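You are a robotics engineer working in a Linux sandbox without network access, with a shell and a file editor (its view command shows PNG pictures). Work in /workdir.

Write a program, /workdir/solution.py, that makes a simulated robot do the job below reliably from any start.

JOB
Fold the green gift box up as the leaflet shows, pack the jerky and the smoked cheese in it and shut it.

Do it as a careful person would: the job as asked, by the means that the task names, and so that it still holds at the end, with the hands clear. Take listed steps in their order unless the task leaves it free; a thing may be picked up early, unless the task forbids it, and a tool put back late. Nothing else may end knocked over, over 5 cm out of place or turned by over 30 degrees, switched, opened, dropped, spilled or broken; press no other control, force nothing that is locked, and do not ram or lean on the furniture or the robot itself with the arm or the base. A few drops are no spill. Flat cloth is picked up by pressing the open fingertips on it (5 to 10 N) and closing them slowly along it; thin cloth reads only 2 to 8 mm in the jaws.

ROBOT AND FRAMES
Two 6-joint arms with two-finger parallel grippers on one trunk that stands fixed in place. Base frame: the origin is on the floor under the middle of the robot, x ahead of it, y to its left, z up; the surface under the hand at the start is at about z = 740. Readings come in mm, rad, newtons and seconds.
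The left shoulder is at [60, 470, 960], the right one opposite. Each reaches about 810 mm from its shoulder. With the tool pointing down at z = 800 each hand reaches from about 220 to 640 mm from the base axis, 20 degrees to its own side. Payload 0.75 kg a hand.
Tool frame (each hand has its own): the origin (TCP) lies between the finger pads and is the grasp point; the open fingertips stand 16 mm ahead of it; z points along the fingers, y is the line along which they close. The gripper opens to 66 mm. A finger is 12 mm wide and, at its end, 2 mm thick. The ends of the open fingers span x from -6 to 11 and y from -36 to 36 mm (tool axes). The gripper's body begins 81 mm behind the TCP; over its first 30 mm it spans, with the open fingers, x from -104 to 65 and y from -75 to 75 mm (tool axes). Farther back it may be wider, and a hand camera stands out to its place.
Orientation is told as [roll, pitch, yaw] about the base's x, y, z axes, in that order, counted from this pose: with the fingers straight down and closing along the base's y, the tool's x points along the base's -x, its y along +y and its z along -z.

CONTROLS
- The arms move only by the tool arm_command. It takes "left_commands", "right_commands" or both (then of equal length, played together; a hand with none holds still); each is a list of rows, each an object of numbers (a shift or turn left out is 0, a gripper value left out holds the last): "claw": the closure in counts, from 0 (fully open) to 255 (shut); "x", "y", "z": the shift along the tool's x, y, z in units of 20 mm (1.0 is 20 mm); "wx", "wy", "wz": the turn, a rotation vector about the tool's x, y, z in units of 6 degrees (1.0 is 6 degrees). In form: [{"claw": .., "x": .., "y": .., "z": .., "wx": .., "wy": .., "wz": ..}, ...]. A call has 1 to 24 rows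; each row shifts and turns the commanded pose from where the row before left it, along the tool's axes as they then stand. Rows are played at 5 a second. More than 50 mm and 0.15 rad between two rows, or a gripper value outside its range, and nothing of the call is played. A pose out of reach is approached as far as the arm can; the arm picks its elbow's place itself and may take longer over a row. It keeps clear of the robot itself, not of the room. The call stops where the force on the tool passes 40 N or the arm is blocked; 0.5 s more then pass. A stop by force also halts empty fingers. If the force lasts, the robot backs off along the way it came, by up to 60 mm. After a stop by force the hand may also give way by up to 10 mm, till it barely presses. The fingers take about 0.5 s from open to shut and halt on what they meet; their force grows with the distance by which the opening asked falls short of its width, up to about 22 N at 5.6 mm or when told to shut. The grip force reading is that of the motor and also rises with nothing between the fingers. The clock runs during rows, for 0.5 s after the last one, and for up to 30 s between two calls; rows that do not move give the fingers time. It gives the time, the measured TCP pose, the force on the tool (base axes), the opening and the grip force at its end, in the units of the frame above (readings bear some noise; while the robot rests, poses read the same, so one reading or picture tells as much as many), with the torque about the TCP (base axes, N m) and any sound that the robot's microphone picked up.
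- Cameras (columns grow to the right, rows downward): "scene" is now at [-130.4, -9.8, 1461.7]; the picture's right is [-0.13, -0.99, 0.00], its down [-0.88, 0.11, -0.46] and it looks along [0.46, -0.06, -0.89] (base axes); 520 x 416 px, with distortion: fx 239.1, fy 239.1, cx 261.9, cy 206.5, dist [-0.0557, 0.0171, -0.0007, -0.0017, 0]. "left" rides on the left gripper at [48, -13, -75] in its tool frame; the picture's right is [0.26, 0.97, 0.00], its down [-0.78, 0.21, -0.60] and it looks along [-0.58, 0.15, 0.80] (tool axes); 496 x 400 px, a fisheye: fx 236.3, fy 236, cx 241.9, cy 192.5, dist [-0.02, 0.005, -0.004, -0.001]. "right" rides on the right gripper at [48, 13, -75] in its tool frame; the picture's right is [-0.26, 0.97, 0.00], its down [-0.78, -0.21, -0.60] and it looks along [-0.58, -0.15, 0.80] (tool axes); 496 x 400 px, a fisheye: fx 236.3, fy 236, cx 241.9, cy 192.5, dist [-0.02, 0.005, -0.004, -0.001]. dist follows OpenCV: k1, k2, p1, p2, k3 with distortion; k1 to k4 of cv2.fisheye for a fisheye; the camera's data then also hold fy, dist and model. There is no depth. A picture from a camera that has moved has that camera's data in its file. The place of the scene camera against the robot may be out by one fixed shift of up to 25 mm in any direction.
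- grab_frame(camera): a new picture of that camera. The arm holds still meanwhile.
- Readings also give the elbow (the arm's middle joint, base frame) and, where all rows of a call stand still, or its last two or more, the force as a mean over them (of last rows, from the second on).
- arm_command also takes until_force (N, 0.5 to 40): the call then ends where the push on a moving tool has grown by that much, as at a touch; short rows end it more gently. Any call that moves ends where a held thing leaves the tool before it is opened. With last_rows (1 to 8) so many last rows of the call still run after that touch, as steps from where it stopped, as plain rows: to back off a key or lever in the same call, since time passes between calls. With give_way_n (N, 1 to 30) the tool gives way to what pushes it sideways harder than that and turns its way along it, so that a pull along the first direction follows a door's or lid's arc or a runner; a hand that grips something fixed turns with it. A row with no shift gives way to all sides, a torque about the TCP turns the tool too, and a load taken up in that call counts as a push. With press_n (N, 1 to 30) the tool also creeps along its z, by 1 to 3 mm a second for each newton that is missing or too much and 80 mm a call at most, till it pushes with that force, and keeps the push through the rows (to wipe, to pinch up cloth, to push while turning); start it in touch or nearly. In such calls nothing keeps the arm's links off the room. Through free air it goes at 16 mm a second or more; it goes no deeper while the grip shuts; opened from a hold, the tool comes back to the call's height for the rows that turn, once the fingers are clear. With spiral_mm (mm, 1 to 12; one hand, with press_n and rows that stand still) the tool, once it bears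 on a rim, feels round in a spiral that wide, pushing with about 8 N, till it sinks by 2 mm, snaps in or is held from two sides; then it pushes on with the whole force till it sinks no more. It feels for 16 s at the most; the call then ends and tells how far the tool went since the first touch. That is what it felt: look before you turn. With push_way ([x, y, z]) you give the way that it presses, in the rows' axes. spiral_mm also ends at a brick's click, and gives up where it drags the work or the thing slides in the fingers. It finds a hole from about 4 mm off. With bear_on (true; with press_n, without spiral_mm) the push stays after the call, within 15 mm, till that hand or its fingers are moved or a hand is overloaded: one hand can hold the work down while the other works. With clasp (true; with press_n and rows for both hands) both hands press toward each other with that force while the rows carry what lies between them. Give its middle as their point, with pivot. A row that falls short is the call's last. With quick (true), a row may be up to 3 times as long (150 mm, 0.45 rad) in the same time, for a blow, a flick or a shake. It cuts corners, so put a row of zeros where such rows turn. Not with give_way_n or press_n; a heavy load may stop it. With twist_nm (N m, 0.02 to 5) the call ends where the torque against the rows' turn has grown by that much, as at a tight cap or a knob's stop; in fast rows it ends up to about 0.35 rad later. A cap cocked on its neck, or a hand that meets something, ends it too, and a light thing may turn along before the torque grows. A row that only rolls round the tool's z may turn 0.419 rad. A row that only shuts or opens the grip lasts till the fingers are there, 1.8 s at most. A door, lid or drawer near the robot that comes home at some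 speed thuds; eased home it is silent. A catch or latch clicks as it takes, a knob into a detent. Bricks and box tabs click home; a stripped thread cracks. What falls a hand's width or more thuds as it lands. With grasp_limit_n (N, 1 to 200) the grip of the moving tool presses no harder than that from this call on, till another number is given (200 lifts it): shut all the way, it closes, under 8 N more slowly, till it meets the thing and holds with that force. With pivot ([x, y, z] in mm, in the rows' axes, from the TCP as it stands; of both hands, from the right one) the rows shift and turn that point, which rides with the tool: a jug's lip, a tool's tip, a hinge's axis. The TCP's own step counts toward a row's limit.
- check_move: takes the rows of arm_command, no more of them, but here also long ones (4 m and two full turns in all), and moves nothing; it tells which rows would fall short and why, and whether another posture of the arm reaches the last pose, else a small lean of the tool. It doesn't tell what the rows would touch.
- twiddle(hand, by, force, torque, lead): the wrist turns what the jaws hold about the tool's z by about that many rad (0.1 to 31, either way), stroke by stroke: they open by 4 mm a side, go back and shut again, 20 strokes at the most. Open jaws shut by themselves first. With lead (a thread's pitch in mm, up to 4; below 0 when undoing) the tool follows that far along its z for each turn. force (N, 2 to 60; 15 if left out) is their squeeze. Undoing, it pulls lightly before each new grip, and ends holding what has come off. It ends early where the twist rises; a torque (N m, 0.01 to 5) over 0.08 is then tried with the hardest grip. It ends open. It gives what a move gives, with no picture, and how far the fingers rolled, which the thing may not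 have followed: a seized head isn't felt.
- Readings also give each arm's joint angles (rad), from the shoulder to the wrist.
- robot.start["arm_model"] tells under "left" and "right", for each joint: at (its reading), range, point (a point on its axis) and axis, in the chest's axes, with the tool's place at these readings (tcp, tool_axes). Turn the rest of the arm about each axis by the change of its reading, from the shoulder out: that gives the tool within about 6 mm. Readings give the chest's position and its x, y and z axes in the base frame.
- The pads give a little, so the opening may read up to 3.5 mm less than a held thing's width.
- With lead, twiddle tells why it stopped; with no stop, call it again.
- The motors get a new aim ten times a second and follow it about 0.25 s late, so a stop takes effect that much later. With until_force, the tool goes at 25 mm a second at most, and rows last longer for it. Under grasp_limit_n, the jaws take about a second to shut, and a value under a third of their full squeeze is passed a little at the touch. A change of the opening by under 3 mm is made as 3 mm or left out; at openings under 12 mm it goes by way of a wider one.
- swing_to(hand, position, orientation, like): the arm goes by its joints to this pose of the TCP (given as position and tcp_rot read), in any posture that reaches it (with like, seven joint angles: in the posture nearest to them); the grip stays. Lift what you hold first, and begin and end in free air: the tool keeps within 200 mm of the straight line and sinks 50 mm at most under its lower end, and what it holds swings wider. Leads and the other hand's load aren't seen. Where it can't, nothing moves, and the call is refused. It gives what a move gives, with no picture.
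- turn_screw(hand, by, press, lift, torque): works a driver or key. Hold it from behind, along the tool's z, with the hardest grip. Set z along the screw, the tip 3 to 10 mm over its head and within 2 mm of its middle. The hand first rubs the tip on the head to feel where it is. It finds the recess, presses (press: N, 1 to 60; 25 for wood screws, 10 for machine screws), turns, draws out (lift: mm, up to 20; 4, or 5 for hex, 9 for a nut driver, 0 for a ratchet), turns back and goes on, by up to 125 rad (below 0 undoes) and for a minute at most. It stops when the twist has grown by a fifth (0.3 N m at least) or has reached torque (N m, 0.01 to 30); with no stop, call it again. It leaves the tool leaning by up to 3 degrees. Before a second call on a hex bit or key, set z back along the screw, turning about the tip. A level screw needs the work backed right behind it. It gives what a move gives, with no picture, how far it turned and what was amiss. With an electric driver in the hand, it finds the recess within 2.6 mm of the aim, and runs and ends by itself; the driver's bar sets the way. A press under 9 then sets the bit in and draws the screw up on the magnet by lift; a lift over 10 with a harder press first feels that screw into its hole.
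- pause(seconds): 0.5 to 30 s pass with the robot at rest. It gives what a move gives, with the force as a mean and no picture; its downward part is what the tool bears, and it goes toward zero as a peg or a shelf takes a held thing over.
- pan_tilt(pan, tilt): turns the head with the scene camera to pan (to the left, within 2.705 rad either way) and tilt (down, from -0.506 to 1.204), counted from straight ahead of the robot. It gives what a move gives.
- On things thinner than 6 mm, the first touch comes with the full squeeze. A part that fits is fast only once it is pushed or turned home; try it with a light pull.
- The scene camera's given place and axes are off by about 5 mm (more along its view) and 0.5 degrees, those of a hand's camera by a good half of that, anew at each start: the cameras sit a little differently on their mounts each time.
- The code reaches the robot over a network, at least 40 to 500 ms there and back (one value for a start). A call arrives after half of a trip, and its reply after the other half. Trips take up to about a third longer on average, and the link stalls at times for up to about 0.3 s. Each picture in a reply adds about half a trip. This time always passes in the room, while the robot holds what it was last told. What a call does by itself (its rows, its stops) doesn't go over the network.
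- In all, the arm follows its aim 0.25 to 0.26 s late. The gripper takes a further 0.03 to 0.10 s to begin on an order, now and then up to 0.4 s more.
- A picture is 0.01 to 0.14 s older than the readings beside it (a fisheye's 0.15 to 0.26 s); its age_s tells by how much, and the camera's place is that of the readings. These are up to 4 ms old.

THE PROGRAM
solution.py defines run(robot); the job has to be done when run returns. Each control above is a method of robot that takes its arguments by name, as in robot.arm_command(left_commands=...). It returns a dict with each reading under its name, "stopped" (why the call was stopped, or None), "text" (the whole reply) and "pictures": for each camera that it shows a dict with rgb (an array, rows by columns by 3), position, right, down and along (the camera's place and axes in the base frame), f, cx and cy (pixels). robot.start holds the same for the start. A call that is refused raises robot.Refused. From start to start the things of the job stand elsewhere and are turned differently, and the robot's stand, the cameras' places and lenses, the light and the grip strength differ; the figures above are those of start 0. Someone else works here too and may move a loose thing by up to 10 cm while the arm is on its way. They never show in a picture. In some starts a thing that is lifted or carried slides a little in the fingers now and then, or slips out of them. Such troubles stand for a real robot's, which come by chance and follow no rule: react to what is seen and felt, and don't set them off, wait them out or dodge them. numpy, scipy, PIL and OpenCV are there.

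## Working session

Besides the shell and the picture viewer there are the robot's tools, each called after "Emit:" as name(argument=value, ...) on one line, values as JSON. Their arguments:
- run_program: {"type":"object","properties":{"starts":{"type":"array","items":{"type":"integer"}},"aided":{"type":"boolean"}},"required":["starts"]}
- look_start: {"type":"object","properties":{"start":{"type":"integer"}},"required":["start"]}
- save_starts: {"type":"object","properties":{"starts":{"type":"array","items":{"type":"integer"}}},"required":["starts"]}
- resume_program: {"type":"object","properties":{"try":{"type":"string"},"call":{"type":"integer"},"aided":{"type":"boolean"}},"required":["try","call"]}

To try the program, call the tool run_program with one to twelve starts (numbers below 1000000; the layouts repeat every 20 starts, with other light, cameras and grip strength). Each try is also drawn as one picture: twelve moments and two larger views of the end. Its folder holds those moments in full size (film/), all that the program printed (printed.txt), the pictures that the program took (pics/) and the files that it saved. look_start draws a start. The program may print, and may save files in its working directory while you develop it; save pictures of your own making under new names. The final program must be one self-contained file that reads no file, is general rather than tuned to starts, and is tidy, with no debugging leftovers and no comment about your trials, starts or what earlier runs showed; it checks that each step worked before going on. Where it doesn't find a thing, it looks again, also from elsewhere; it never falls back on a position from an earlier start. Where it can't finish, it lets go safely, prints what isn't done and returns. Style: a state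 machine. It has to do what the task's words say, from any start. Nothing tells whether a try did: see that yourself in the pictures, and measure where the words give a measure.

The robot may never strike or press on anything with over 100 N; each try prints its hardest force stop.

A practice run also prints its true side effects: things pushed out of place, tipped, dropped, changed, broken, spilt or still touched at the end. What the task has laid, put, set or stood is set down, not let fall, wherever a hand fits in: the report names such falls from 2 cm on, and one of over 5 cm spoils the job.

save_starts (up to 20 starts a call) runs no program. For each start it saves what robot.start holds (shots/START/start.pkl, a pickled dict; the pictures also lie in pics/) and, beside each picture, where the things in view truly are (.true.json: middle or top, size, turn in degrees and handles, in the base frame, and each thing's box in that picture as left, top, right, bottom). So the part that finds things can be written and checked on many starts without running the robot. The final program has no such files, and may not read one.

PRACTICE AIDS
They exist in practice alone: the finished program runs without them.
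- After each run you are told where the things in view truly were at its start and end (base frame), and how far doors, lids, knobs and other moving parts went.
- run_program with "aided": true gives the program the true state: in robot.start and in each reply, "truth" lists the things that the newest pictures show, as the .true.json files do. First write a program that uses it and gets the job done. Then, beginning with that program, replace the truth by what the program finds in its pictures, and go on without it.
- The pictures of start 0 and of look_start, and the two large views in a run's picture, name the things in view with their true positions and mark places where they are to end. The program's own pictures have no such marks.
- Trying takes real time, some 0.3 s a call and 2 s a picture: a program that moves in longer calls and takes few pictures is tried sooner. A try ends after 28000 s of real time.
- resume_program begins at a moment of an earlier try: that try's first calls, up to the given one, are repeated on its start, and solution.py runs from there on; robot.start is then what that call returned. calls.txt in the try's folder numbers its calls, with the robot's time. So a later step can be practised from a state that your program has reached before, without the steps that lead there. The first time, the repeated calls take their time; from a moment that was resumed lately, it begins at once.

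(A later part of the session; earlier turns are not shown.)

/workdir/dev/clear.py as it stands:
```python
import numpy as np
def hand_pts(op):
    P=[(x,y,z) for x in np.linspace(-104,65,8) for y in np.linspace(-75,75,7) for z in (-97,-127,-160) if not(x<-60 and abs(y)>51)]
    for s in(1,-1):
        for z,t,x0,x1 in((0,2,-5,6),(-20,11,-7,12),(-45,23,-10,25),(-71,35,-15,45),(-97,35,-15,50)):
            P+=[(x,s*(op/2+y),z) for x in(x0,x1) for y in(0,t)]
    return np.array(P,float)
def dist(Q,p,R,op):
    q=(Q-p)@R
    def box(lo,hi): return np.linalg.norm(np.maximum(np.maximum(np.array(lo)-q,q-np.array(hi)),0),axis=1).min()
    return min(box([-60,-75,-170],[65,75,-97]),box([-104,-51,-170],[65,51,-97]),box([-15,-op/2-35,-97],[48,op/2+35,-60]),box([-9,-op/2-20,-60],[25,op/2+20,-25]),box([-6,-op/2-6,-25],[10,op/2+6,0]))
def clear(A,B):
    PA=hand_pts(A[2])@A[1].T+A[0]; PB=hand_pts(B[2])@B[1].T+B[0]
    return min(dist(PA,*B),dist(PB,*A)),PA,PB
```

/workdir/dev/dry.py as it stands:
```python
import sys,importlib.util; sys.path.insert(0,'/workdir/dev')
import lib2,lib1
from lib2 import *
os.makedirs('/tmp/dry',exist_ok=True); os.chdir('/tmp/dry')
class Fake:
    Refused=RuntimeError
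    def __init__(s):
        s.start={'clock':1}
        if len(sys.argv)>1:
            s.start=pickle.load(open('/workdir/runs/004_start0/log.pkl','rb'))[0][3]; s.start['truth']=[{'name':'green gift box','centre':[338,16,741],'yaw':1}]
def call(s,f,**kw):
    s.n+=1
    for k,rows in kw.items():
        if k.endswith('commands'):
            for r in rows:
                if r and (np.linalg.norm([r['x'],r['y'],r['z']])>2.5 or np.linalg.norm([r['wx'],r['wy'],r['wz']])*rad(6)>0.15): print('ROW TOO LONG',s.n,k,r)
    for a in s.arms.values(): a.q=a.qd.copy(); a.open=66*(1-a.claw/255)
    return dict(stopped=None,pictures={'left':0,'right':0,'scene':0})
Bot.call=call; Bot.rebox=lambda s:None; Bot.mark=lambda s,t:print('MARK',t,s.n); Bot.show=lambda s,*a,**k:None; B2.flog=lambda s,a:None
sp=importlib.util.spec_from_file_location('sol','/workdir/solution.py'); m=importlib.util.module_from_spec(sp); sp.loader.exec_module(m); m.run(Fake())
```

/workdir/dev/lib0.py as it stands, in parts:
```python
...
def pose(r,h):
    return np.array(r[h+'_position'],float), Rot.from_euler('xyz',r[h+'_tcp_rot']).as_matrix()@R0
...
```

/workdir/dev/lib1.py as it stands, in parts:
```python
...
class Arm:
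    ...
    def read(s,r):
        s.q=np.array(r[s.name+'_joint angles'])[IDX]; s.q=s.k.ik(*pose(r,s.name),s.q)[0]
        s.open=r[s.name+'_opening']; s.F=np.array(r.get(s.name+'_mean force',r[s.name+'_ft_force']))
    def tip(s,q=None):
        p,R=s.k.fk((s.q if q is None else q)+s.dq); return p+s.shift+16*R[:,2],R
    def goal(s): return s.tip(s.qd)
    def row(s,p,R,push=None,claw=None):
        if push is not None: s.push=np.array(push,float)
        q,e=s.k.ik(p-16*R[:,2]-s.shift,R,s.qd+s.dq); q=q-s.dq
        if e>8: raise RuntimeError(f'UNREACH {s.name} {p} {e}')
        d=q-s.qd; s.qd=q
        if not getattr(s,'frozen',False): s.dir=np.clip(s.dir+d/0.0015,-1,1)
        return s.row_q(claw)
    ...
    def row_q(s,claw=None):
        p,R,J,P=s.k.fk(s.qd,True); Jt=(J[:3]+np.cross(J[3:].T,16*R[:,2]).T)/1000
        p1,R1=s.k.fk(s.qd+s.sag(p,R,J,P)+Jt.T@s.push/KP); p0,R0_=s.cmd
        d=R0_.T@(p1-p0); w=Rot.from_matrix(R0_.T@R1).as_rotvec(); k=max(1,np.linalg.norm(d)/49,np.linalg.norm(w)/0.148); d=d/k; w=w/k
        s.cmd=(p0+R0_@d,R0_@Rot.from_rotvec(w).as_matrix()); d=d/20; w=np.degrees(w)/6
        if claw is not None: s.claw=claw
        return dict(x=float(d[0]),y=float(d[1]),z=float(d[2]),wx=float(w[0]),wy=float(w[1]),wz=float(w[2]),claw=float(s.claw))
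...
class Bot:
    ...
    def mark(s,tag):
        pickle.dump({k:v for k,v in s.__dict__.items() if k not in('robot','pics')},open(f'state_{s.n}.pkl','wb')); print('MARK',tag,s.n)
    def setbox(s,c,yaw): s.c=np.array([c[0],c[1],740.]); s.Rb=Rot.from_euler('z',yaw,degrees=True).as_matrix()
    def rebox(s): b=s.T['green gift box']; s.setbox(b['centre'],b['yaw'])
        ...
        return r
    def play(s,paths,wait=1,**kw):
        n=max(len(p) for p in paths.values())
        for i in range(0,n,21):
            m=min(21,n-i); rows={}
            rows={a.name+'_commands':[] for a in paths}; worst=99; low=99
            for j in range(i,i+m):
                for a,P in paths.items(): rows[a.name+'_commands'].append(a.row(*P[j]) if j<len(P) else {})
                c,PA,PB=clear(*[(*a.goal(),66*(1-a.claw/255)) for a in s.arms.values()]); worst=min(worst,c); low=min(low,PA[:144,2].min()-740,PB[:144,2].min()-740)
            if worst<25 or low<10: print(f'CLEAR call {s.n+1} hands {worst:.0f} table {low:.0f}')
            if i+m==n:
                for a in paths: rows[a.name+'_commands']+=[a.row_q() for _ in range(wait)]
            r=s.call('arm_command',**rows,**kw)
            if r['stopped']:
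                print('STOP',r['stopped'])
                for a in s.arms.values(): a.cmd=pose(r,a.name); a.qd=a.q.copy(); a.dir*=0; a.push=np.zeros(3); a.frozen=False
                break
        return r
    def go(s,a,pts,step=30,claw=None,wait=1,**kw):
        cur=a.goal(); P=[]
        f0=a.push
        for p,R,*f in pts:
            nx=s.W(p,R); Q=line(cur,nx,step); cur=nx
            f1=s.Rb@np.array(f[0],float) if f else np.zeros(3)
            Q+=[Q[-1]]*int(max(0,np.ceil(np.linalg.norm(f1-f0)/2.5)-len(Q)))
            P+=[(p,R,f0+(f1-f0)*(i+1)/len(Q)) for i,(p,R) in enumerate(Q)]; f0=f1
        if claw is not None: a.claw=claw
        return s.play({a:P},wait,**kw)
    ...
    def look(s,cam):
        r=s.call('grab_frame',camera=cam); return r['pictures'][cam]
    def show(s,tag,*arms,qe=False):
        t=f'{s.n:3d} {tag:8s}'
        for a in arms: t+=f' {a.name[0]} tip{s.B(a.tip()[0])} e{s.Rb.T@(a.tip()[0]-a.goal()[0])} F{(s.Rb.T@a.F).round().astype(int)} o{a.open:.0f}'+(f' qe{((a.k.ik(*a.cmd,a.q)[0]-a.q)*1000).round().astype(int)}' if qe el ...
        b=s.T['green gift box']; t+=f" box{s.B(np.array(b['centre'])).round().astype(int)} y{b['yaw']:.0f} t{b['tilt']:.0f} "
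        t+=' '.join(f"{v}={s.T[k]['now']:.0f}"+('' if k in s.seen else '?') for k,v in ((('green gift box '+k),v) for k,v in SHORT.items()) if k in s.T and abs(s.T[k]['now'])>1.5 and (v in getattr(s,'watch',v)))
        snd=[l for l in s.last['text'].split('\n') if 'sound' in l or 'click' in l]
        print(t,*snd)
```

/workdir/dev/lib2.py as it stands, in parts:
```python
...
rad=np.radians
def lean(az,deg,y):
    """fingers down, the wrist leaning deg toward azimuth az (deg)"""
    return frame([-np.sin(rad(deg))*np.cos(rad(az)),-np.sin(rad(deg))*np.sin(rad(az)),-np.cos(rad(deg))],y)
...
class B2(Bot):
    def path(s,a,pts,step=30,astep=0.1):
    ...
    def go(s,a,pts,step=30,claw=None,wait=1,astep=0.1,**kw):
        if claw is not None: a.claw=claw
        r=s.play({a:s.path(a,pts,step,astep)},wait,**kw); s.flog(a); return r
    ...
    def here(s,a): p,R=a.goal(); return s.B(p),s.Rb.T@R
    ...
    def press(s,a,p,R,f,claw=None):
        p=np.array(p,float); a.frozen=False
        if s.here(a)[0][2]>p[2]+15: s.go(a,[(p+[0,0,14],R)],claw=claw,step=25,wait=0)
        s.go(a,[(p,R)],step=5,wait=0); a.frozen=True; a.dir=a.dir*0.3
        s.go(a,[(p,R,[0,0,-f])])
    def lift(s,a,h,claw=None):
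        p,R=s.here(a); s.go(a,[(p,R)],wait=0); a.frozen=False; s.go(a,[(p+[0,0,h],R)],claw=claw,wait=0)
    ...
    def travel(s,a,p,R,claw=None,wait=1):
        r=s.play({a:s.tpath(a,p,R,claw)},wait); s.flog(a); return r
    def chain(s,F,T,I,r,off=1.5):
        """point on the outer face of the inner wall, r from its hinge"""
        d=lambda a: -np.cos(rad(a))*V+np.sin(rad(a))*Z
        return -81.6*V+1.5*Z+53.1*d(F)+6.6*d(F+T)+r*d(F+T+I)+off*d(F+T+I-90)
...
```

View /workdir/v.png

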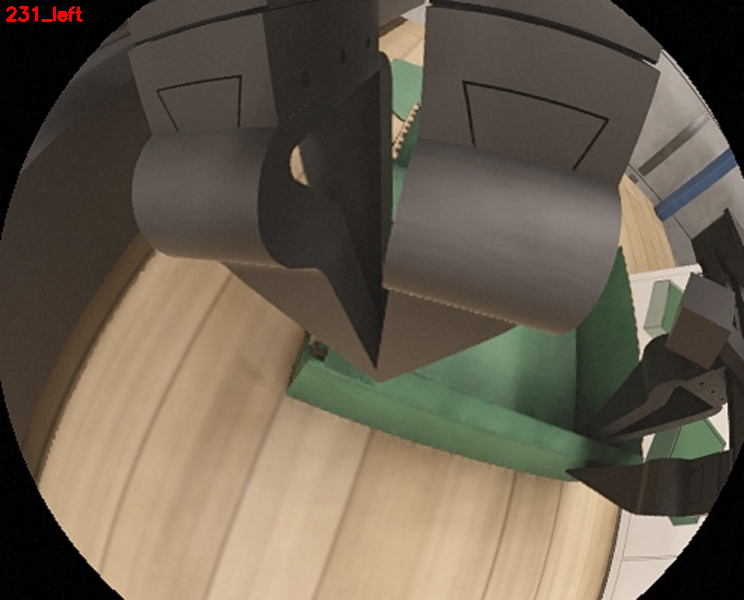

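```bash
cd /workdir
cat >> dev/lib2.py <<'EOF'
    def hold(s,a,p,O,f,up=12):
        p=np.array(p,float)
        if a.push.any(): s.lift(a,up)
        s.go(a,[(p+up*Z,O)],wait=0); s.press(a,p,O,f)
    def ramp(s,a,u,r=22,top=50):
        d=lambda x: -np.cos(rad(x))*V+np.sin(rad(x))*Z
        C=lambda p,f=0*Z,g=30: s.C(u,p[1],p[2],44,g,f)
        Q=lambda v,z: v*V+z*Z
        s.travel(a,*C(Q(-205,50))[:2],255*(1-30/66)); s.go(a,[C(Q(-205,14)),C(Q(-202,1))],step=10); s.show('pre',a)
        s.go(a,[C(Q(-168,1),V)]+[C(s.chain(F,4,22,r),2*d(F+115),40) for F in np.linspace(8,top,4)],step=9,wait=5); s.show('ramp',a)
        s.go(a,[C(s.chain(F,0,14,r+4),g=40) for F in (30,14)],step=15,wait=0); s.go(a,[C(Q(-172,1),g=40)],wait=0); s.show('down',a)
    def plough(s,a,u,r=27,top=100,hold=3):
        d=lambda x: -np.cos(rad(x))*V+np.sin(rad(x))*Z
        def C(T,I,f,g=36):
            p=s.chain(0,T,I,r); return s.C(u,p[1],max(p[2],1),np.interp(T+I,[60,130],[44,52]),g,f*d(T+I+90))
        s.go(a,[C(0,10,1),C(8,30,4)]+[C(T,38,6) for T in np.linspace(20,top,7)],step=7); s.call('pause',seconds=hold); s.show('plough',a)
        s.go(a,[C(80,30,0),C(60,18,0),C(40,12,0,50)],step=15); s.show('back',a)
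    def curl(s,a,u,r=36):
        C=lambda v,z,ln,g,f=0,pt=0: s.C(u,v,z,ln,g,f*V,pt)
        P=[C(-165,14,44,66),C(-152,2,44,66),C(-132,5,44,66,1),C(-112,26,45,66,2),C(-96,40,46,66,2),C(-87,44,46,66,3)]
        s.go(a,P,step=10); s.show('raise',a)
        for F,T,I,ln,pt in [(86,62,22,44,0),(87,75,30,36,0),(88,88,38,28,2),(89,90,55,18,4),(90,88,70,8,6),(90,88,82,2,6)]:
            y=lean(-90,ln,V)[:,1]; A=s.chain(F,T,I,r); n=-np.sin(rad(F))*V-np.cos(rad(F))*Z
            g=(1.5-(A+81.6*V-1.5*Z)@n)/(-y@n); o=A-g*y
            s.go(a,[C(o[1],o[2],ln,g,2,pt)],step=6); s.show('over',a)
EOF
echo "032_start0 142" > dev/resume.txt
cat > solution.py <<'EOF'
import sys; sys.path.insert(0,'/workdir/dev')
from lib2 import *
def run(robot):
    b=B2(robot,pickle.load(open('/workdir/dev/cal0.pkl','rb'))); L,R=b.L,b.R; b.watch='Ls Rs LFe RFe F T I'.split(); b.rebox()
    b.travel(R,[0,-300,90],lean(-90,44,V))
    Hd=lean(90,33,V); b.travel(L,[7,15,90],Hd,255); b.press(L,[7,15,3],Hd,14)
    p,O=b.here(L); b.go(L,[(p,O,-14*Z-5*V),(p-55*V,O,-14*Z-6*V),(p-55*V,O,-24*Z)],step=12); b.setbox(b.c-55*V,0); b.rebox(); b.show('slid',L); b.mark('slid')
    b.ramp(R,0); b.rebox()
    b.hold(L,[7,-100,3],lean(90,40,V),20,up=18); b.show('holdF',L); b.rebox(); b.mark('holdF')
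    b.plough(R,0); b.rebox()
    b.hold(L,[7,22,3],Hd,22,up=18); b.show('hold',L); b.rebox(); b.mark('ploughed')
    b.curl(R,0)
    def W(z,g,f=0,v=-78.3): C=b.C(0,v-g/2,z,0,g,-f*Z,6); return C
    b.go(R,[W(20,0)],wait=4,grasp_limit_n=200); b.show('squeeze',R); b.mark('squeezed')
    b.go(R,[W(20,0,15)],wait=4); b.show('push',R)
    b.go(R,[W(20,0),W(20,40)],wait=2); b.show('open',R); b.lift(R,70); b.look('right'); b.mark('rolled')
EOF
python3 dev/dry.py 2>&1 | head -30
```

```text
MARK slid 148
MARK holdF 159
CLEAR call 160 hands 8 table 29
CLEAR call 162 hands 17 table 29
CLEAR call 164 hands 23 table 47
MARK ploughed 168
CLEAR call 174 hands 22 table 44
CLEAR call 175 hands 16 table 44
CLEAR call 176 hands 15 table 44
MARK squeezed 176
CLEAR call 177 hands 15 table 44
CLEAR call 178 hands 15 table 44
CLEAR call 179 hands 15 table 44
CLEAR call 180 hands 18 table 44
MARK rolled 181
```

```bash
cd /workdir; sed -i 's/Hd=lean(90,33,V); b.travel(L,\[7,15,90\],Hd,255); b.press(L,\[7,15,3\],Hd,14)/Hd=lean(90,36,-U); b.travel(L,[0,20,100],Hd,255); b.press(L,[0,20,3],Hd,14)/; s/b.hold(L,\[7,-100,3\],lean(90,40,V),20,up=18)/b.hold(L,[0,-96,3],Hd,22,up=16)/; s/b.hold(L,\[7,22,3\]/b.hold(L,[0,20,3]/' solution.py; python3 dev/dry.py 2>&1 | head -30
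```

```text
MARK slid 149
MARK holdF 160
CLEAR call 161 hands 3 table 20
CLEAR call 163 hands 14 table 20
CLEAR call 165 hands 20 table 38
MARK ploughed 169
MARK squeezed 177
MARK rolled 182
```

```bash
cd /workdir; cat > /tmp/t.py <<'EOF'
import sys; sys.path.insert(0,'/workdir/dev')
from lib2 import *
b=B2.__new__(B2)
for name,O,u in [('camup36',lean(90,36,-U),0),('camup42',lean(90,42,-U),0),('camdown40',lean(90,40,U),0),('camdown46',lean(90,46,U),0),('yV33',lean(90,33,V),-15)]:
  for ln in (48,52,56):
    out=[]
    for g in (28,36):
      p=b.chain(0,100,38,27); C=b.C(0,p[1],p[2],ln,g)
      c,PA,PB=clear((np.array([u,-96,3.]),O,0),(C[0],C[1],g)); out.append(round(c))
    print(name,ln,out,'lowL',PA[:144,2].min().round(),'lowR',PB[:144,2].min().round())
EOF
python3 /tmp/t.py
```

```text
camup36 48 [1, 0] lowL 20.0 lowR 50.0
camup36 52 [3, 3] lowL 20.0 lowR 42.0
camup36 56 [5, 5] lowL 20.0 lowR 34.0
camup42 48 [5, 5] lowL 5.0 lowR 50.0
camup42 52 [7, 7] lowL 5.0 lowR 42.0
camup42 56 [9, 10] lowL 5.0 lowR 34.0
camdown40 48 [19, 17] lowL 36.0 lowR 50.0
camdown40 52 [21, 21] lowL 36.0 lowR 42.0
camdown40 56 [24, 24] lowL 36.0 lowR 34.0
camdown46 48 [23, 23] lowL 24.0 lowR 50.0
camdown46 52 [24, 24] lowL 24.0 lowR 42.0
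camdown46 56 [24, 24] lowL 24.0 lowR 34.0
yV33 48 [1, 0] lowL 44.0 lowR 50.0
yV33 52 [3, 3] lowL 44.0 lowR 42.0
yV33 56 [5, 5] lowL 44.0 lowR 34.0
```

```bash
cd /workdir; cat > solution.py <<'EOF'
import sys; sys.path.insert(0,'/workdir/dev')
from lib2 import *
def run(robot):
    b=B2(robot,pickle.load(open('/workdir/dev/cal0.pkl','rb'))); L,R=b.L,b.R; b.watch='Ls Rs LFe RFe F T I'.split(); b.rebox()
    b.travel(R,[0,-300,90],lean(-90,44,V))
    Hd=lean(90,33,V); Hf=lean(90,42,U); b.travel(L,[12,22,90],Hd,255); b.press(L,[12,22,3],Hd,14)
    p,O=b.here(L); b.go(L,[(p,O,-14*Z-5*V),(p-55*V,O,-14*Z-6*V),(p-55*V,O,-24*Z)],step=12); b.setbox(b.c-55*V,0); b.rebox(); b.show('slid',L); b.mark('slid')
    b.ramp(R,0); b.rebox()
    b.lift(L,62); b.travel(L,[0,-70,62],Hf); b.go(L,[([0,-94,22],Hf)]); b.press(L,[0,-96,3],Hf,22); b.show('holdF',L); b.rebox(); b.mark('holdF')
    b.plough(R,0); b.rebox()
    b.lift(L,15); b.go(L,[([0,-60,62],Hf)],wait=0); b.travel(L,[12,22,65],Hd); b.press(L,[12,22,3],Hd,22); b.show('hold',L); b.rebox(); b.mark('ploughed')
    b.curl(R,0)
    def W(z,g,f=0,v=-78.3): C=b.C(0,v-g/2,z,0,g,-f*Z,6); return C
    b.go(R,[W(20,0)],wait=4,grasp_limit_n=200); b.show('squeeze',R); b.mark('squeezed')
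    b.go(R,[W(20,0,15)],wait=4); b.show('push',R)
    b.go(R,[W(20,0),W(20,40)],wait=2); b.show('open',R); b.lift(R,70); b.look('right'); b.mark('rolled')
EOF
python3 dev/dry.py 2>&1 | head -30
```

```text
MARK slid 148
MARK holdF 160
CLEAR call 161 hands 23 table 32
MARK ploughed 170
CLEAR call 176 hands 22 table 44
CLEAR call 177 hands 16 table 44
CLEAR call 178 hands 15 table 44
MARK squeezed 178
CLEAR call 179 hands 15 table 44
CLEAR call 180 hands 15 table 44
CLEAR call 181 hands 15 table 44
CLEAR call 182 hands 18 table 44
MARK rolled 183
```

Emit:
resume_program(try="032_start0", call=142, aided=true)

```text
start 0: the program ran to its end; ended at 387 s after 41 calls; force stops 0; side effects: none; picture: runs/037_start0/film.png
truly, at the start (base frame, mm): green gift box middle [338.0, 16.0, 741.0], turned 1.0 degrees; jerky middle [381.0, -315.0, 750.0], turned 174.0 degrees; green gift box inside top [338.0, 17.0, 743.0], turned 1.0 degrees; smoked cheese middle [466.0, -228.0, 751.0], turned 161.0 degrees; green gift box left side middle [224.0, 14.0, 741.0], turned to -0.0 degrees (shut 90.0, open 0.0); green gift box back wall middle [336.0, 124.0, 741.0], turned to -0.0 degrees (shut 90.0, open 0.0); green gift box left back ear middle [223.0, 122.0, 741.0], turned to 0.0 degrees (shut 90.0, open 0.0); green gift box front wall middle [339.0, -93.0, 741.0], turned to -0.0 degrees (shut 90.0, open 0.0); green gift box left front ear middle [226.0, -93.0, 741.0], turned to -0.0 degrees (shut 90.0, open 0.0); condenser middle [408.0, -513.0, 748.0], turned -90.0 degrees; green gift box wall top middle [340.0, -122.0, 741.0], turned to -0.0 degrees (shut 90.0, open 0.0); breaker points middle [333.0, -513.0, 748.0], turned -90.0 degrees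; green gift box right side middle [451.0, 17.0, 741.0], turned to -0.0 degrees (shut 90.0, open 0.0); green gift box inner wall middle [340.0, -152.0, 741.0], turned to -0.0 degrees (shut 90.0, open 0.0); green gift box right back ear middle [449.0, 125.0, 741.0], turned to 0.0 degrees (shut 90.0, open 0.0); green gift box right front ear middle [452.0, -90.0, 741.0], turned to -0.0 degrees (shut 90.0, open 0.0)
truly, at the end (base frame, mm): green gift box middle [341.0, 106.0, 742.0], turned 0.0 degrees; jerky middle [381.0, -315.0, 750.0], turned 174.0 degrees; green gift box inside top [341.0, 108.0, 743.0], turned 0.0 degrees; smoked cheese middle [466.0, -228.0, 751.0], turned 161.0 degrees; green gift box inner wall middle [341.0, 14.0, 804.0], turned to 34.7 degrees (shut 90.0, open 0.0); green gift box right back ear middle [399.0, 190.0, 768.0], turned to 78.6 degrees (shut 90.0, open 0.0); green gift box back wall middle [341.0, 214.0, 742.0], turned to -0.0 degrees (shut 90.0, open 0.0); green gift box right side middle [428.0, 106.0, 768.0], turned to 89.9 degrees (shut 90.0, open 0.0); green gift box wall top middle [341.0, -8.0, 786.0], turned to 58.9 degrees (shut 90.0, open 0.0); green gift box left back ear middle [282.0, 186.0, 770.0], turned to 85.7 degrees (shut 90.0, open 0.0); green gift box front wall middle [341.0, 8.0, 762.0], turned to 50.7 degrees (shut 90.0, open 0.0); green gift box left front ear middle [282.0, 25.0, 770.0], turned to 84.1 degrees (shut 90.0, open 0.0); green gift box right front ear middle [398.0, 27.0, 768.0], turned to 87.2 degrees (shut 90.0, open 0.0); green gift box left side middle [253.0, 106.0, 768.0], turned to 86.2 degrees (shut 90.0, open 0.0); green gift box lid middle [340.0, 317.0, 741.0], turned to 0.0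 degrees (shut 90.0, open 0.0); green gift box right lid wing middle [443.0, 321.0, 742.0], turned to 0.0 degrees (shut 90.0, open 0.0)
truly, parts that move: green gift box left side turns from 90 (shut) to 0 (open) degrees: -0 at the start, -0 to 90.1 on the way, 86.2 at the end; green gift box back wall turns from 90 (shut) to 0 (open) degrees: -0 at the start, -1.5 to 1.5 on the way, -0 at the end; green gift box left back ear turns from 90 (shut) to 0 (open) degrees: 0 at the start, 0 to 86 on the way, 85.7 at the end; green gift box front wall turns from 90 (shut) to 0 (open) degrees: -0 at the start, -0.8 to 90.3 on the way, 50.7 at the end; green gift box left front ear turns from 90 (shut) to 0 (open) degrees: -0 at the start, -0 to 93.5 on the way, 84.1 at the end; green gift box wall top turns from 90 (shut) to 0 (open) degrees: -0 at the start, -1.3 to 105.1 on the way, 58.9 at the end; green gift box right side turns from 90 (shut) to 0 (open) degrees: -0 at the start, -0 to 90 on the way, 89.9 at the end; green gift box inner wall turns from 90 (shut) to 0 (open) degrees: -0 at the start, -0 to 63.1 on the way, 34.7 at the end
86 Rs=88 LFe=84 RFe=85 F=44 T=7 I=29
153 down     r tip[  -1.1 -158.4   16.1] e[-1.1 -0.8  1.2] F[1 1 6] o40 box[1 0 1] y0 t0 Ls=86 Rs=88 LFe=84 RFe=84 F=18 I=19
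160 holdF    l tip[   2.2 -101.9    8.8] e[ 2.2 -5.9  5.8] F[-2  4 29] o0 box[ 2 -4  3] y1 t1 Ls=86 Rs=88 LFe=84 RFe=84 I=19
MARK holdF 160
162 plough   r tip[-10.  -97.5  39.2] e[-10.    5.9  -2.2] F[-4 -7  7] o36 box[ 1 -1  3] y0 t1 Ls=86 Rs=88 LFe=84 RFe=84 T=105 I=41
163 back     r tip[   1.  -140.5   43.3] e[ 1.  -0.9 -0.1] F[ 6  6 -7] o50 box[ 1 -1  3] y0 t1 Ls=86 Rs=88 LFe=84 RFe=84 T=58 I=23
170 hold     l tip[13.2 20.3  2.9] e[ 1.2 -1.7 -0.1] F[-3  4 25] o0 box[-1  1  1] y0 t0 Ls=86 Rs=88 LFe=84 RFe=84 F=8 T=58 I=23
MARK ploughed 170
171 raise    r tip[ -2.  -65.3  64.7] e[-2.  -1.2 -3. ] F[ -6 -11   2] o66 box[0 0 1] y0 t0 Ls=85 Rs=87 LFe=88 RFe=88 F=78 T=58 I=23
172 over     r tip[ -1.8 -64.1  47.2] e[-1.8  0.6  1. ] F[ -5 -12   5] o56 box[0 0 1] y0 t0 Ls=85 Rs=87 LFe=88 RFe=88 F=80 T=66 I=23
173 over     r tip[ -0.6 -61.4  39.6] e[-0.6  1.9  4.1] F[ -5 -10   6] o49 box[0 0 1] y0 t0 Ls=86 Rs=87 LFe=94 RFe=89 F=86 T=70 I=30
174 over     r tip[ -0.8 -62.5  30.2] e[-0.8  2.4  4. ] F[ -6 -13   5] o41 box[0 0 1] y0 t0 Ls=89 Rs=89 LFe=90 RFe=90 F=88 T=89 I=33
STOP stopped in row 3 (right hand): the held thing left the tool; the commanded pose is now the measured one
175 over     r tip[ -1.  -65.1  26. ] e[0. 0. 0.] F[-1  0 -2] o32 box[0 0 1] y0 t0 Ls=90 Rs=90 LFe=90 RFe=90 F=90 T=97 I=41
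CLEAR call 176 hands 19 table 44
STOP stopped in row 3 (right hand): the held thing left the tool; the commanded pose is now the measured one
176 over     r tip[  0.2 -66.2  29.4] e[0. 0. 0.] F[ 0 -1  0] o24 box[1 3 2] y0 t1 Ls=90 Rs=90 LFe=90 RFe=90 F=90 T=97 I=53
CLEAR call 177 hands 13 table 45
177 over     r tip[  1.  -67.7  31.6] e[ 1.   7.5 12.2] F[ -8 -19   3] o19 box[2 3 3] y0 t1 Ls=90 Rs=90 LFe=90 RFe=90 F=90 T=97 I=62
CLEAR call 178 hands 13 table 45
178 squeeze  r tip[  0.1 -68.9  32.8] e[ 0.1  9.4 12.8] F[ -7 -14   1] o18 box[2 2 4] y0 t1 Ls=90 Rs=90 LFe=90 RFe=90 F=89 T=97 I=62
MARK squeezed 178
CLEAR call 179 hands 13 table 45
179 push     r tip[ -0.3 -70.1  29.1] e[-0.3  8.2  9.1] F[ 5 11 13] o18 box[1 2 1] y0 t0 Ls=90 Rs=90 LFe=90 RFe=90 F=89 T=97 I=63
CLEAR call 180 hands 13 table 45
180 open     r tip[  0.4 -70.6  30.2] e[ 0.5  7.7 10.2] F[2 4 0] o40 box[ 1 -3  2] y0 t0 Ls=90 Rs=90 LFe=90 RFe=90 F=88 T=89 I=48
CLEAR call 181 hands 13 table 45
CLEAR call 182 hands 16 table 45
MARK rolled 183
```

```bash
cd /workdir; cut -c1-170 runs/037*/printed.txt | grep -v CLEAR | head -12;  python3 dev/mont.py - -1: 1 1.2
```

```text
148 slid     l tip[11.6 18.7  3.1] e[-4.4 -1.3  0.1] F[-6  8 31] o0 box[0 0 1] y0 t0 Ls=86 Rs=88 LFe=84 RFe=84 I=14
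MARK slid 148
150 pre      r tip[  -1.2 -192.3   12.5] e[-1.2 -1.1  1.1] F[-5 -5  7] o30 box[1 0 1] y0 t0 Ls=86 Rs=88 LFe=84 RFe=84 I=14
151 ramp     r tip[  -2.2 -111.    82.6] e[-2.2  1.   0.3] F[ 0 -2 -5] o41 box[1 0 1] y0 t0 Ls=86 Rs=88 LFe=84 RFe=85 F=44 T=7 I=29
153 down     r tip[  -1.1 -158.4   16.1] e[-1.1 -0.8  1.2] F[1 1 6] o40 box[1 0 1] y0 t0 Ls=86 Rs=88 LFe=84 RFe=84 F=18 I=19
160 holdF    l tip[   2.2 -101.9    8.8] e[ 2.2 -5.9  5.8] F[-2  4 29] o0 box[ 2 -4  3] y1 t1 Ls=86 Rs=88 LFe=84 RFe=84 I=19
MARK holdF 160
162 plough   r tip[-10.  -97.5  39.2] e[-10.    5.9  -2.2] F[-4 -7  7] o36 box[ 1 -1  3] y0 t1 Ls=86 Rs=88 LFe=84 RFe=84 T=105 I=41
163 back     r tip[   1.  -140.5   43.3] e[ 1.  -0.9 -0.1] F[ 6  6 -7] o50 box[ 1 -1  3] y0 t1 Ls=86 Rs=88 LFe=84 RFe=84 T=58 I=23
170 hold     l tip[13.2 20.3  2.9] e[ 1.2 -1.7 -0.1] F[-3  4 25] o0 box[-1  1  1] y0 t0 Ls=86 Rs=88 LFe=84 RFe=84 F=8 T=58 I=23
MARK ploughed 170
171 raise    r tip[ -2.  -65.3  64.7] e[-2.  -1.2 -3. ] F[ -6 -11   2] o66 box[0 0 1] y0 t0 Ls=85 Rs=87 LFe=88 RFe=88 F=78 T=58 I=23
```

View /workdir/v.png

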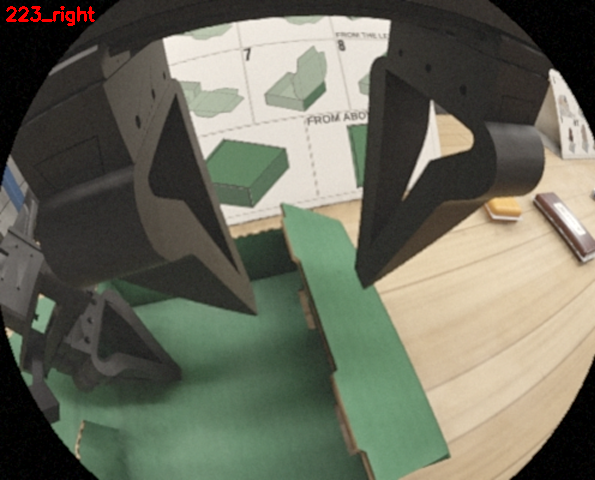

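```bash
cd /workdir
python3 - <<'EOF'
import re
s=open('/workdir/dev/lib1.py').read()
old=s[s.index("    def play(s,paths"):s.index("    def go(s,a,pts,step=30,claw=None,wait=1,**kw):")]
new='''    def play(s,paths,wait=1,**kw):
        n=max(len(p) for p in paths.values()); i=0; again=0
        while i<n:
            m=min(20,n-i); use=list(s.arms.values()) if again else list(paths)
            rows={a.name+'_commands':[] for a in use}; worst=99; low=99; undo=[]
            for j in range(i,i+m):
                for a in use: rows[a.name+'_commands'].append(a.row(*paths[a][j]) if a in paths and j<len(paths[a]) else a.row_q())
                undo.append([(a.qd.copy(),a.dir.copy()) for a in use])
                c,PA,PB=clear(*[(*a.goal(),66*(1-a.claw/255)) for a in s.arms.values()]); worst=min(worst,c); low=min(low,PA[:144,2].min()-740,PB[:144,2].min()-740)
            if worst<12 or low<10: print(f'CLEAR call {s.n+1} hands {worst:.0f} table {low:.0f}')
            if i+m==n:
                for a in use: rows[a.name+'_commands']+=[a.row_q() for _ in range(wait)]
            r=s.call('arm_command',**rows,**kw)
            if r['stopped']:
                print('STOP',r['stopped'][:90])
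                for a in s.arms.values(): a.cmd=pose(r,a.name)
                if 'left the tool' in r['stopped'] and again<6:
                    k=min(m,int(r['stopped'].split('row ')[1].split()[0]))-1; again+=1; i+=k
                    for a,(q,d) in zip(use,undo[k]): a.qd,a.dir=q,d
                    continue
                for a in s.arms.values(): a.qd=a.q.copy(); a.dir*=0; a.push=np.zeros(3); a.frozen=False
                break
            i+=m
        return r
'''
open('/workdir/dev/lib1.py','w').write(s.replace(old,new))
EOF
cat >> dev/lib2.py <<'EOF'
    def curl(s,a,u,r=40):
        C=lambda v,z,ln,g,f=0*Z,pt=0: s.C(u,v,z,ln,g,f,pt)
        P=[C(-165,14,44,66),C(-152,2,44,66),C(-132,5,44,66,V),C(-112,26,45,66,2*V),C(-96,40,46,66,2*V),C(-87,44,46,66,3*V)]
        s.go(a,P,step=10); s.show('raise',a); P=[]
        for F,T,I,ln,pt in [(86,62,22,44,0),(87,75,30,36,0),(88,88,38,26,2),(89,90,50,14,4)]:
            y=lean(-90,ln,V)[:,1]; A=s.chain(F,T,I,r); n=-np.sin(rad(F))*V-np.cos(rad(F))*Z
            g=(1.5-(A+81.6*V-1.5*Z)@n)/(-y@n); o=A-g*y
            P.append(C(o[1],o[2],ln,g,2*V-4*Z,pt))
        s.go(a,P,step=6); s.show('over',a)
        s.go(a,[C(-83.5,9,0,39,V-4*Z,6)],step=5,wait=2); s.show('deep',a)
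        for g in (30,22,16,10):
            s.go(a,[C(-83.5,9,0,g,V,6)],wait=2); s.show('close',a)
EOF
echo "037_start0 170" > dev/resume.txt
cat > solution.py <<'EOF'
import sys; sys.path.insert(0,'/workdir/dev')
from lib2 import *
def run(robot):
    b=B2(robot,pickle.load(open('/workdir/dev/cal0.pkl','rb'))); L,R=b.L,b.R; b.watch='Ls Rs LFe RFe F T I'.split(); b.rebox()
    b.curl(R,0)
    def W(z,g,f=0,v=-78.3): C=b.C(0,v-g/2,z,0,g,-f*Z,6); return C
    b.go(R,[W(9,0)],wait=4,grasp_limit_n=200); b.show('squeeze',R); b.mark('squeezed')
    b.go(R,[W(9,0,15)],wait=4); b.show('push',R)
    b.go(R,[W(9,0),W(9,40)],wait=2); b.show('open',R); b.lift(R,70); b.look('right'); b.mark('rolled')
EOF
python3 dev/dry.py 2>&1 | head -30
```

```text
CLEAR call 173 hands 0 table 44
CLEAR call 174 hands 4 table 44
CLEAR call 175 hands 8 table 44
CLEAR call 176 hands 11 table 44
MARK squeezed 178
MARK rolled 183
```

```bash
cd /workdir; python3 - <<'EOF'
s=open('/workdir/dev/lib2.py').read()
s=s.replace("""        s.go(a,P,step=6); s.show('over',a)
        s.go(a,[C(-83.5,9,0,39""","""        s.go(a,P,step=6); s.show('over',a)
        s.lift(s.L,8); s.go(s.L,[(s.here(s.L)[0]+[0,40,70],s.here(s.L)[1])],wait=0)
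        s.go(a,[C(-83.5,9,0,39""")
open('/workdir/dev/lib2.py','w').write(s)
EOF
python3 dev/dry.py 2>&1 | head -30
```

```text
MARK squeezed 181
MARK rolled 186
```

Emit:
resume_program(try="037_start0", call=170, aided=true)

```text
start 0: the program ran to its end; ended at 392 s after 16 calls; force stops 0; side effects: jerky box is still touched; jerky box front is still touched; jerky box inner is still touched; picture: runs/038_start0/film.png
truly, at the start (base frame, mm): green gift box middle [338.0, 16.0, 741.0], turned 1.0 degrees; jerky middle [381.0, -315.0, 750.0], turned 174.0 degrees; green gift box inside top [338.0, 17.0, 743.0], turned 1.0 degrees; smoked cheese middle [466.0, -228.0, 751.0], turned 161.0 degrees; green gift box left side middle [224.0, 14.0, 741.0], turned to -0.0 degrees (shut 90.0, open 0.0); green gift box back wall middle [336.0, 124.0, 741.0], turned to -0.0 degrees (shut 90.0, open 0.0); green gift box left back ear middle [223.0, 122.0, 741.0], turned to 0.0 degrees (shut 90.0, open 0.0); green gift box front wall middle [339.0, -93.0, 741.0], turned to -0.0 degrees (shut 90.0, open 0.0); green gift box left front ear middle [226.0, -93.0, 741.0], turned to -0.0 degrees (shut 90.0, open 0.0); condenser middle [408.0, -513.0, 748.0], turned -90.0 degrees; green gift box wall top middle [340.0, -122.0, 741.0], turned to -0.0 degrees (shut 90.0, open 0.0); breaker points middle [333.0, -513.0, 748.0], turned -90.0 degrees; green gift box right side middle [451.0, 17.0, 741.0], turned to -0.0 degrees (shut 90.0, open 0.0); green gift box inner wall middle [340.0, -152.0, 741.0], turned to -0.0 degrees (shut 90.0, open 0.0); green gift box right back ear middle [449.0, 125.0, 741.0], turned to 0.0 degrees (shut 90.0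, open 0.0); green gift box right front ear middle [452.0, -90.0, 741.0], turned to -0.0 degrees (shut 90.0, open 0.0)
truly, at the end (base frame, mm): green gift box middle [346.0, 92.0, 813.0], turned 0.0 degrees; jerky middle [381.0, -315.0, 750.0], turned 174.0 degrees; green gift box inside top [346.0, 93.0, 814.0], turned 0.0 degrees; smoked cheese middle [466.0, -228.0, 751.0], turned 161.0 degrees; green gift box inner wall middle [346.0, 32.0, 851.0], turned to 62.6 degrees (shut 90.0, open 0.0); green gift box front wall middle [346.0, 7.0, 839.0], turned to 85.0 degrees (shut 90.0, open 0.0); green gift box back wall middle [346.0, 200.0, 813.0], turned to -2.2 degrees (shut 90.0, open 0.0); green gift box wall top middle [346.0, 8.0, 866.0], turned to 71.6 degrees (shut 90.0, open 0.0); green gift box right back ear middle [404.0, 172.0, 840.0], turned to 84.8 degrees (shut 90.0, open 0.0); green gift box left front ear middle [289.0, 13.0, 839.0], turned to 89.3 degrees (shut 90.0, open 0.0); green gift box left back ear middle [289.0, 172.0, 840.0], turned to 85.7 degrees (shut 90.0, open 0.0); green gift box right front ear middle [403.0, 13.0, 839.0], turned to 89.3 degrees (shut 90.0, open 0.0); green gift box left side middle [259.0, 92.0, 839.0], turned to 89.7 degrees (shut 90.0, open 0.0); green gift box right side middle [433.0, 91.0, 840.0], turned to 89.9 degrees (shut 90.0, open 0.0); green gift box lid middle [347.0, 303.0, 808.0], turned to -0.8 degrees (shut 90.0, open 0.0); green gift box right lid wing middle [449.0, 306.0, 809.0], turned to 0.0 degrees (shut 90.0, open 0.0)
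truly, parts that move: green gift box left side turns from 90 (shut) to 0 (open) degrees: -0 at the start, -0 to 89.8 on the way, 89.7 at the end; green gift box back wall turns from 90 (shut) to 0 (open) degrees: -0 at the start, -2.2 to 0.6 on the way, -2.2 at the end; green gift box left back ear turns from 90 (shut) to 0 (open) degrees: 0 at the start, 0 to 86 on the way, 85.7 at the end; green gift box front wall turns from 90 (shut) to 0 (open) degrees: -0 at the start, -0.8 to 88.3 on the way, 85 at the end; green gift box left front ear turns from 90 (shut) to 0 (open) degrees: -0 at the start, -0 to 89.5 on the way, 89.3 at the end; green gift box wall top turns from 90 (shut) to 0 (open) degrees: -0 at the start, -1.3 to 105.1 on the way, 71.6 at the end; green gift box right side turns from 90 (shut) to 0 (open) degrees: -0 at the start, -0 to 89.9 on the way, 89.9 at the end; green gift box inner wall turns from 90 (shut) to 0 (open) degrees: -0 at the start, -0 to 78.3 on the way, 62.6 at the end
171 raise    r tip[ -1.8 -65.   64.1] e[-1.8 -0.9 -3.7] F[ -6 -11   2] o66 box[0 0 1] y0 t0 Ls=85 Rs=87 LFe=88 RFe=88 F=77 T=58 I=23
172 over     r tip[ -3.9 -63.8  18.9] e[-3.9  2.2 -2.2] F[ -4 -10   4] o36 box[0 0 1] y0 t0 Ls=90 Rs=90 LFe=90 RFe=90 F=88 T=89 I=53
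176 deep     r tip[ -5.2 -63.7   4.3] e[-5.2  0.3 -4.7] F[ -7 -16   5] o40 box[ 0 -2  1] y0 t0 Ls=90 Rs=90 LFe=90 RFe=90 F=88 T=95 I=47
177 close    r tip[ -3.4 -66.8   6.4] e[-3.4  1.7 -2.6] F[ 9 18 -6] o35 box[ 2 -4  4] y0 t1 Ls=90 Rs=90 LFe=90 RFe=90 F=88 T=82 I=66
178 close    r tip[ -3.3 -70.2   6.7] e[-3.3  2.3 -2.3] F[ 8 19 -5] o35 box[ 2 -7  5] y0 t1 Ls=90 Rs=90 LFe=90 RFe=90 F=88 T=82 I=67
179 close    r tip[ -3.  -73.7   6.9] e[-3.   1.8 -2.1] F[ 8 18 -6] o35 box[  2 -10   5] y0 t1 Ls=90 Rs=90 LFe=90 RFe=90 F=88 T=80 I=68
180 close    r tip[ -3.2 -76.    7.2] e[-3.2  2.5 -1.8] F[ 8 18 -6] o33 box[  2 -12   5] y0 t1 Ls=90 Rs=90 LFe=90 RFe=90 F=87 T=75 I=75
181 squeeze  r tip[ -1.7 -80.    6.1] e[-1.7 -1.7 -2.9] F[ 1  3 -4] o33 box[  4 -16   3] y0 t1 Ls=90 Rs=90 LFe=90 RFe=90 F=87 T=74 I=76
MARK squeezed 181
182 push     r tip[ -1.7 -80.5   4.2] e[-1.7 -2.2 -4.8] F[ 4 10  7] o33 box[  4 -16   1] y0 t0 Ls=90 Rs=90 LFe=90 RFe=90 F=87 T=72 I=78
183 open     r tip[ -1.9 -81.9   5. ] e[-1.9 -3.6 -4. ] F[-3 -5  0] o42 box[  4 -21   2] y0 t0 Ls=90 Rs=90 LFe=89 RFe=89 F=85 T=72 I=62
MARK rolled 186
```

```bash
cd /workdir
python3 - <<'EOF'
s=open('/workdir/dev/lib2.py').read()
i=s.rindex("        s.lift(s.L,8)")
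s=s[:i]+"""        for F,T,I,ln in [(90,86,66,9),(90,82,80,5),(90,80,92,2)]:
            y=lean(-90,ln,V)[:,1]; A=s.chain(F,T,I,r); g=(A[1]+83.1)/y[1]; o=A-g*y
            s.go(a,[C(o[1],o[2],ln,g-3,V,6)],step=6,wait=2); s.show('close',a)
"""
open('/workdir/dev/lib2.py','w').write(s)
EOF
sed -i 's/W(9,/W(14,/g; s/b.lift(R,70); b.look/b.mark("opened"); b.go(R,[W(14,66)],wait=2); b.look/' solution.py;  python3 dev/dry.py 2>&1 | head -30
```

```text
MARK squeezed 176
MARK opened 178
MARK rolled 180
```

Emit:
resume_program(try="037_start0", call=170, aided=true)

```text
start 0: the program ran to its end; ended at 386 s after 12 calls; force stops 0; side effects: jerky box is still touched; jerky box inner is still touched; picture: runs/039_start0/film.png
truly, at the start (base frame, mm): green gift box middle [338.0, 16.0, 741.0], turned 1.0 degrees; jerky middle [381.0, -315.0, 750.0], turned 174.0 degrees; green gift box inside top [338.0, 17.0, 743.0], turned 1.0 degrees; smoked cheese middle [466.0, -228.0, 751.0], turned 161.0 degrees; green gift box left side middle [224.0, 14.0, 741.0], turned to -0.0 degrees (shut 90.0, open 0.0); green gift box back wall middle [336.0, 124.0, 741.0], turned to -0.0 degrees (shut 90.0, open 0.0); green gift box left back ear middle [223.0, 122.0, 741.0], turned to 0.0 degrees (shut 90.0, open 0.0); green gift box front wall middle [339.0, -93.0, 741.0], turned to -0.0 degrees (shut 90.0, open 0.0); green gift box left front ear middle [226.0, -93.0, 741.0], turned to -0.0 degrees (shut 90.0, open 0.0); condenser middle [408.0, -513.0, 748.0], turned -90.0 degrees; green gift box wall top middle [340.0, -122.0, 741.0], turned to -0.0 degrees (shut 90.0, open 0.0); breaker points middle [333.0, -513.0, 748.0], turned -90.0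 degrees; green gift box right side middle [451.0, 17.0, 741.0], turned to -0.0 degrees (shut 90.0, open 0.0); green gift box inner wall middle [340.0, -152.0, 741.0], turned to -0.0 degrees (shut 90.0, open 0.0); green gift box right back ear middle [449.0, 125.0, 741.0], turned to 0.0 degrees (shut 90.0, open 0.0); green gift box right front ear middle [452.0, -90.0, 741.0], turned to -0.0 degrees (shut 90.0, open 0.0)
truly, at the end (base frame, mm): green gift box middle [342.0, 114.0, 741.0], turned 0.0 degrees; jerky middle [381.0, -315.0, 750.0], turned 174.0 degrees; green gift box inside top [342.0, 116.0, 743.0], turned 0.0 degrees; smoked cheese middle [466.0, -228.0, 751.0], turned 161.0 degrees; green gift box wall top middle [342.0, 33.0, 795.0], turned to 84.2 degrees (shut 90.0, open 0.0); green gift box inner wall middle [342.0, 57.0, 779.0], turned to 47.7 degrees (shut 90.0, open 0.0); green gift box front wall middle [342.0, 31.0, 768.0], turned to 86.5 degrees (shut 90.0, open 0.0); green gift box left front ear middle [285.0, 35.0, 768.0], turned to 89.4 degrees (shut 90.0, open 0.0); green gift box right front ear middle [400.0, 36.0, 768.0], turned to 89.4 degrees (shut 90.0, open 0.0); green gift box right side middle [428.0, 115.0, 768.0], turned to 90.0 degrees (shut 90.0, open 0.0); green gift box back wall middle [341.0, 222.0, 741.0], turned to 0.0 degrees (shut 90.0, open 0.0); green gift box left back ear middle [284.0, 194.0, 768.0], turned to 85.8 degrees (shut 90.0, open 0.0); green gift box left side middle [255.0, 114.0, 768.0], turned to 89.5 degrees (shut 90.0, open 0.0); green gift box lid middle [341.0, 325.0, 741.0], turned to -0.0 degrees (shut 90.0, open 0.0); green gift box right lid wing middle [443.0, 329.0, 742.0], turned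 to 0.0 degrees (shut 90.0, open 0.0); green gift box left lid wing middle [238.0, 328.0, 742.0], turned to 0.0 degrees (shut 90.0, open 0.0)
truly, parts that move: green gift box left side turns from 90 (shut) to 0 (open) degrees: -0 at the start, -0 to 90 on the way, 89.5 at the end; green gift box back wall turns from 90 (shut) to 0 (open) degrees: -0 at the start, -0 to -0 on the way, 0 at the end; green gift box left back ear turns from 90 (shut) to 0 (open) degrees: 0 at the start, 0 to 85.8 on the way, 85.8 at the end; green gift box front wall turns from 90 (shut) to 0 (open) degrees: -0 at the start, -0 to 89.9 on the way, 86.5 at the end; green gift box left front ear turns from 90 (shut) to 0 (open) degrees: -0 at the start, -0 to 89.6 on the way, 89.4 at the end; green gift box wall top turns from 90 (shut) to 0 (open) degrees: -0 at the start, -0 to 96.4 on the way, 84.2 at the end; green gift box right side turns from 90 (shut) to 0 (open) degrees: -0 at the start, -0 to 90 on the way, 90 at the end; green gift box inner wall turns from 90 (shut) to 0 (open) degrees: -0 at the start, -0 to 65.1 on the way, 47.7 at the end
171 raise    r tip[ -1.8 -65.   64.1] e[-1.8 -0.9 -3.7] F[ -6 -11   2] o66 box[0 0 1] y0 t0 Ls=85 Rs=87 LFe=88 RFe=88 F=77 T=58 I=23
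STOP stopped in row 12 (right hand): the held thing left the tool; the commanded pose is now th
173 over     r tip[ -3.2 -64.2  19.1] e[-3.2  1.7 -2. ] F[-2 -6 -1] o35 box[0 0 1] y0 t0 Ls=90 Rs=90 LFe=90 RFe=90 F=88 T=84 I=60
STOP stopped in row 3 (right hand): the held thing left the tool; the commanded pose is now the
175 close    r tip[ -2.  -67.9  23.5] e[-2.   2.6  5.5] F[ -7 -15   0] o25 box[1 1 1] y0 t0 Ls=90 Rs=90 LFe=90 RFe=90 F=89 T=93 I=60
176 close    r tip[ -1.7 -69.   23.8] e[-1.7  4.7  7. ] F[ -8 -18   0] o21 box[1 1 1] y0 t0 Ls=90 Rs=90 LFe=90 RFe=90 F=90 T=96 I=62
177 close    r tip[ -1.9 -69.7  24.6] e[-1.9  7.4  8.6] F[ -7 -16   0] o19 box[1 1 1] y0 t0 Ls=90 Rs=90 LFe=90 RFe=90 F=89 T=96 I=64
178 squeeze  r tip[ -1.8 -69.8  24.9] e[-1.8  8.5 10.9] F[ -8 -15   1] o19 box[1 1 1] y0 t0 Ls=90 Rs=90 LFe=90 RFe=90 F=89 T=96 I=64
MARK squeezed 178
179 push     r tip[ -1.9 -69.8  24.9] e[-1.9  8.5 10.9] F[ 3  6 15] o19 box[1 1 1] y0 t0 Ls=90 Rs=90 LFe=90 RFe=90 F=89 T=95 I=65
180 open     r tip[ -0.4 -69.3  25.2] e[-0.4  9.  11.2] F[-2 -2  1] o41 box[1 1 1] y0 t0 Ls=90 Rs=90 LFe=90 RFe=90 F=88 T=93 I=52
MARK opened 180
MARK rolled 182
```

```bash
cd /workdir; echo "039_start0 178" > dev/resume.txt
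cat > solution.py <<'EOF'
import sys; sys.path.insert(0,'/workdir/dev')
from lib2 import *
def run(robot):
    b=B2(robot,pickle.load(open('/workdir/dev/cal0.pkl','rb'))); L,R=b.L,b.R; b.watch='Ls Rs LFe RFe F T I'.split(); b.rebox()
    print(b.last['text'][:400]); print({k:v for k,v in b.last.items() if k not in('text','truth','pictures') and 'left' not in k and 'right' not in k})
    r=b.call('check_move',right_commands=[dict(z=0.2)]*5); print(r.get('text'))
    b.lift(L,8); b.go(L,[(b.here(L)[0]+[0,40,70],b.here(L)[1])],wait=0)
    def W(z,g,ln,gc=None): C=b.C(0,-83,z,ln,g,0*Z,6); return C[:3]+(255*(1-(g if gc is None else gc)/66),)
    def sh(t): b.show(t+' %.0f'%np.degrees(np.arcsin(R.tip()[1][2,1])),R)
    sh('now')
    b.go(R,[W(14,28,0)],wait=2); sh('loose')
    b.go(R,[W(14,22,0,0)],wait=3); sh('squeeze')
    b.go(R,[W(14,18,5,0)],wait=3); sh('rock')
    b.go(R,[W(14,14,10,0)],wait=3); sh('rock')
    b.go(R,[W(14,10,0,0)],wait=3); sh('back'); b.mark('back')
    b.go(R,[W(14,30,0)],wait=3); sh('open'); b.look('right')
EOF
python3 dev/dry.py 2>&1 | tail -3
```

```text
    if r and (np.linalg.norm([r['x'],r['y'],r['z']])>2.5 or np.linalg.norm([r['wx'],r['wy'],r['wz']])*rad(6)>0.15): print('ROW TOO LONG',s.n,k,r)
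                              ~^^^^^
KeyError: 'x'
```

```bash
cd /workdir; sed -i "s/if k.endswith('commands'):/if k.endswith('commands') and f=='arm_command':/" dev/dry.py; python3 dev/dry.py 2>&1 | tail -3
```

```text
{'stopped': None, 'clock': 380.1, 'chest position': [-0.3, -0.0, 959.9], 'chest axes': [[1.0, 0.0, 0.0002], [0.0, 1.0, 0.0001], [-0.0002, -0.0001, 1.0]], 'head pan, tilt': [-0.127, 1.087]}
None
MARK back 187
```

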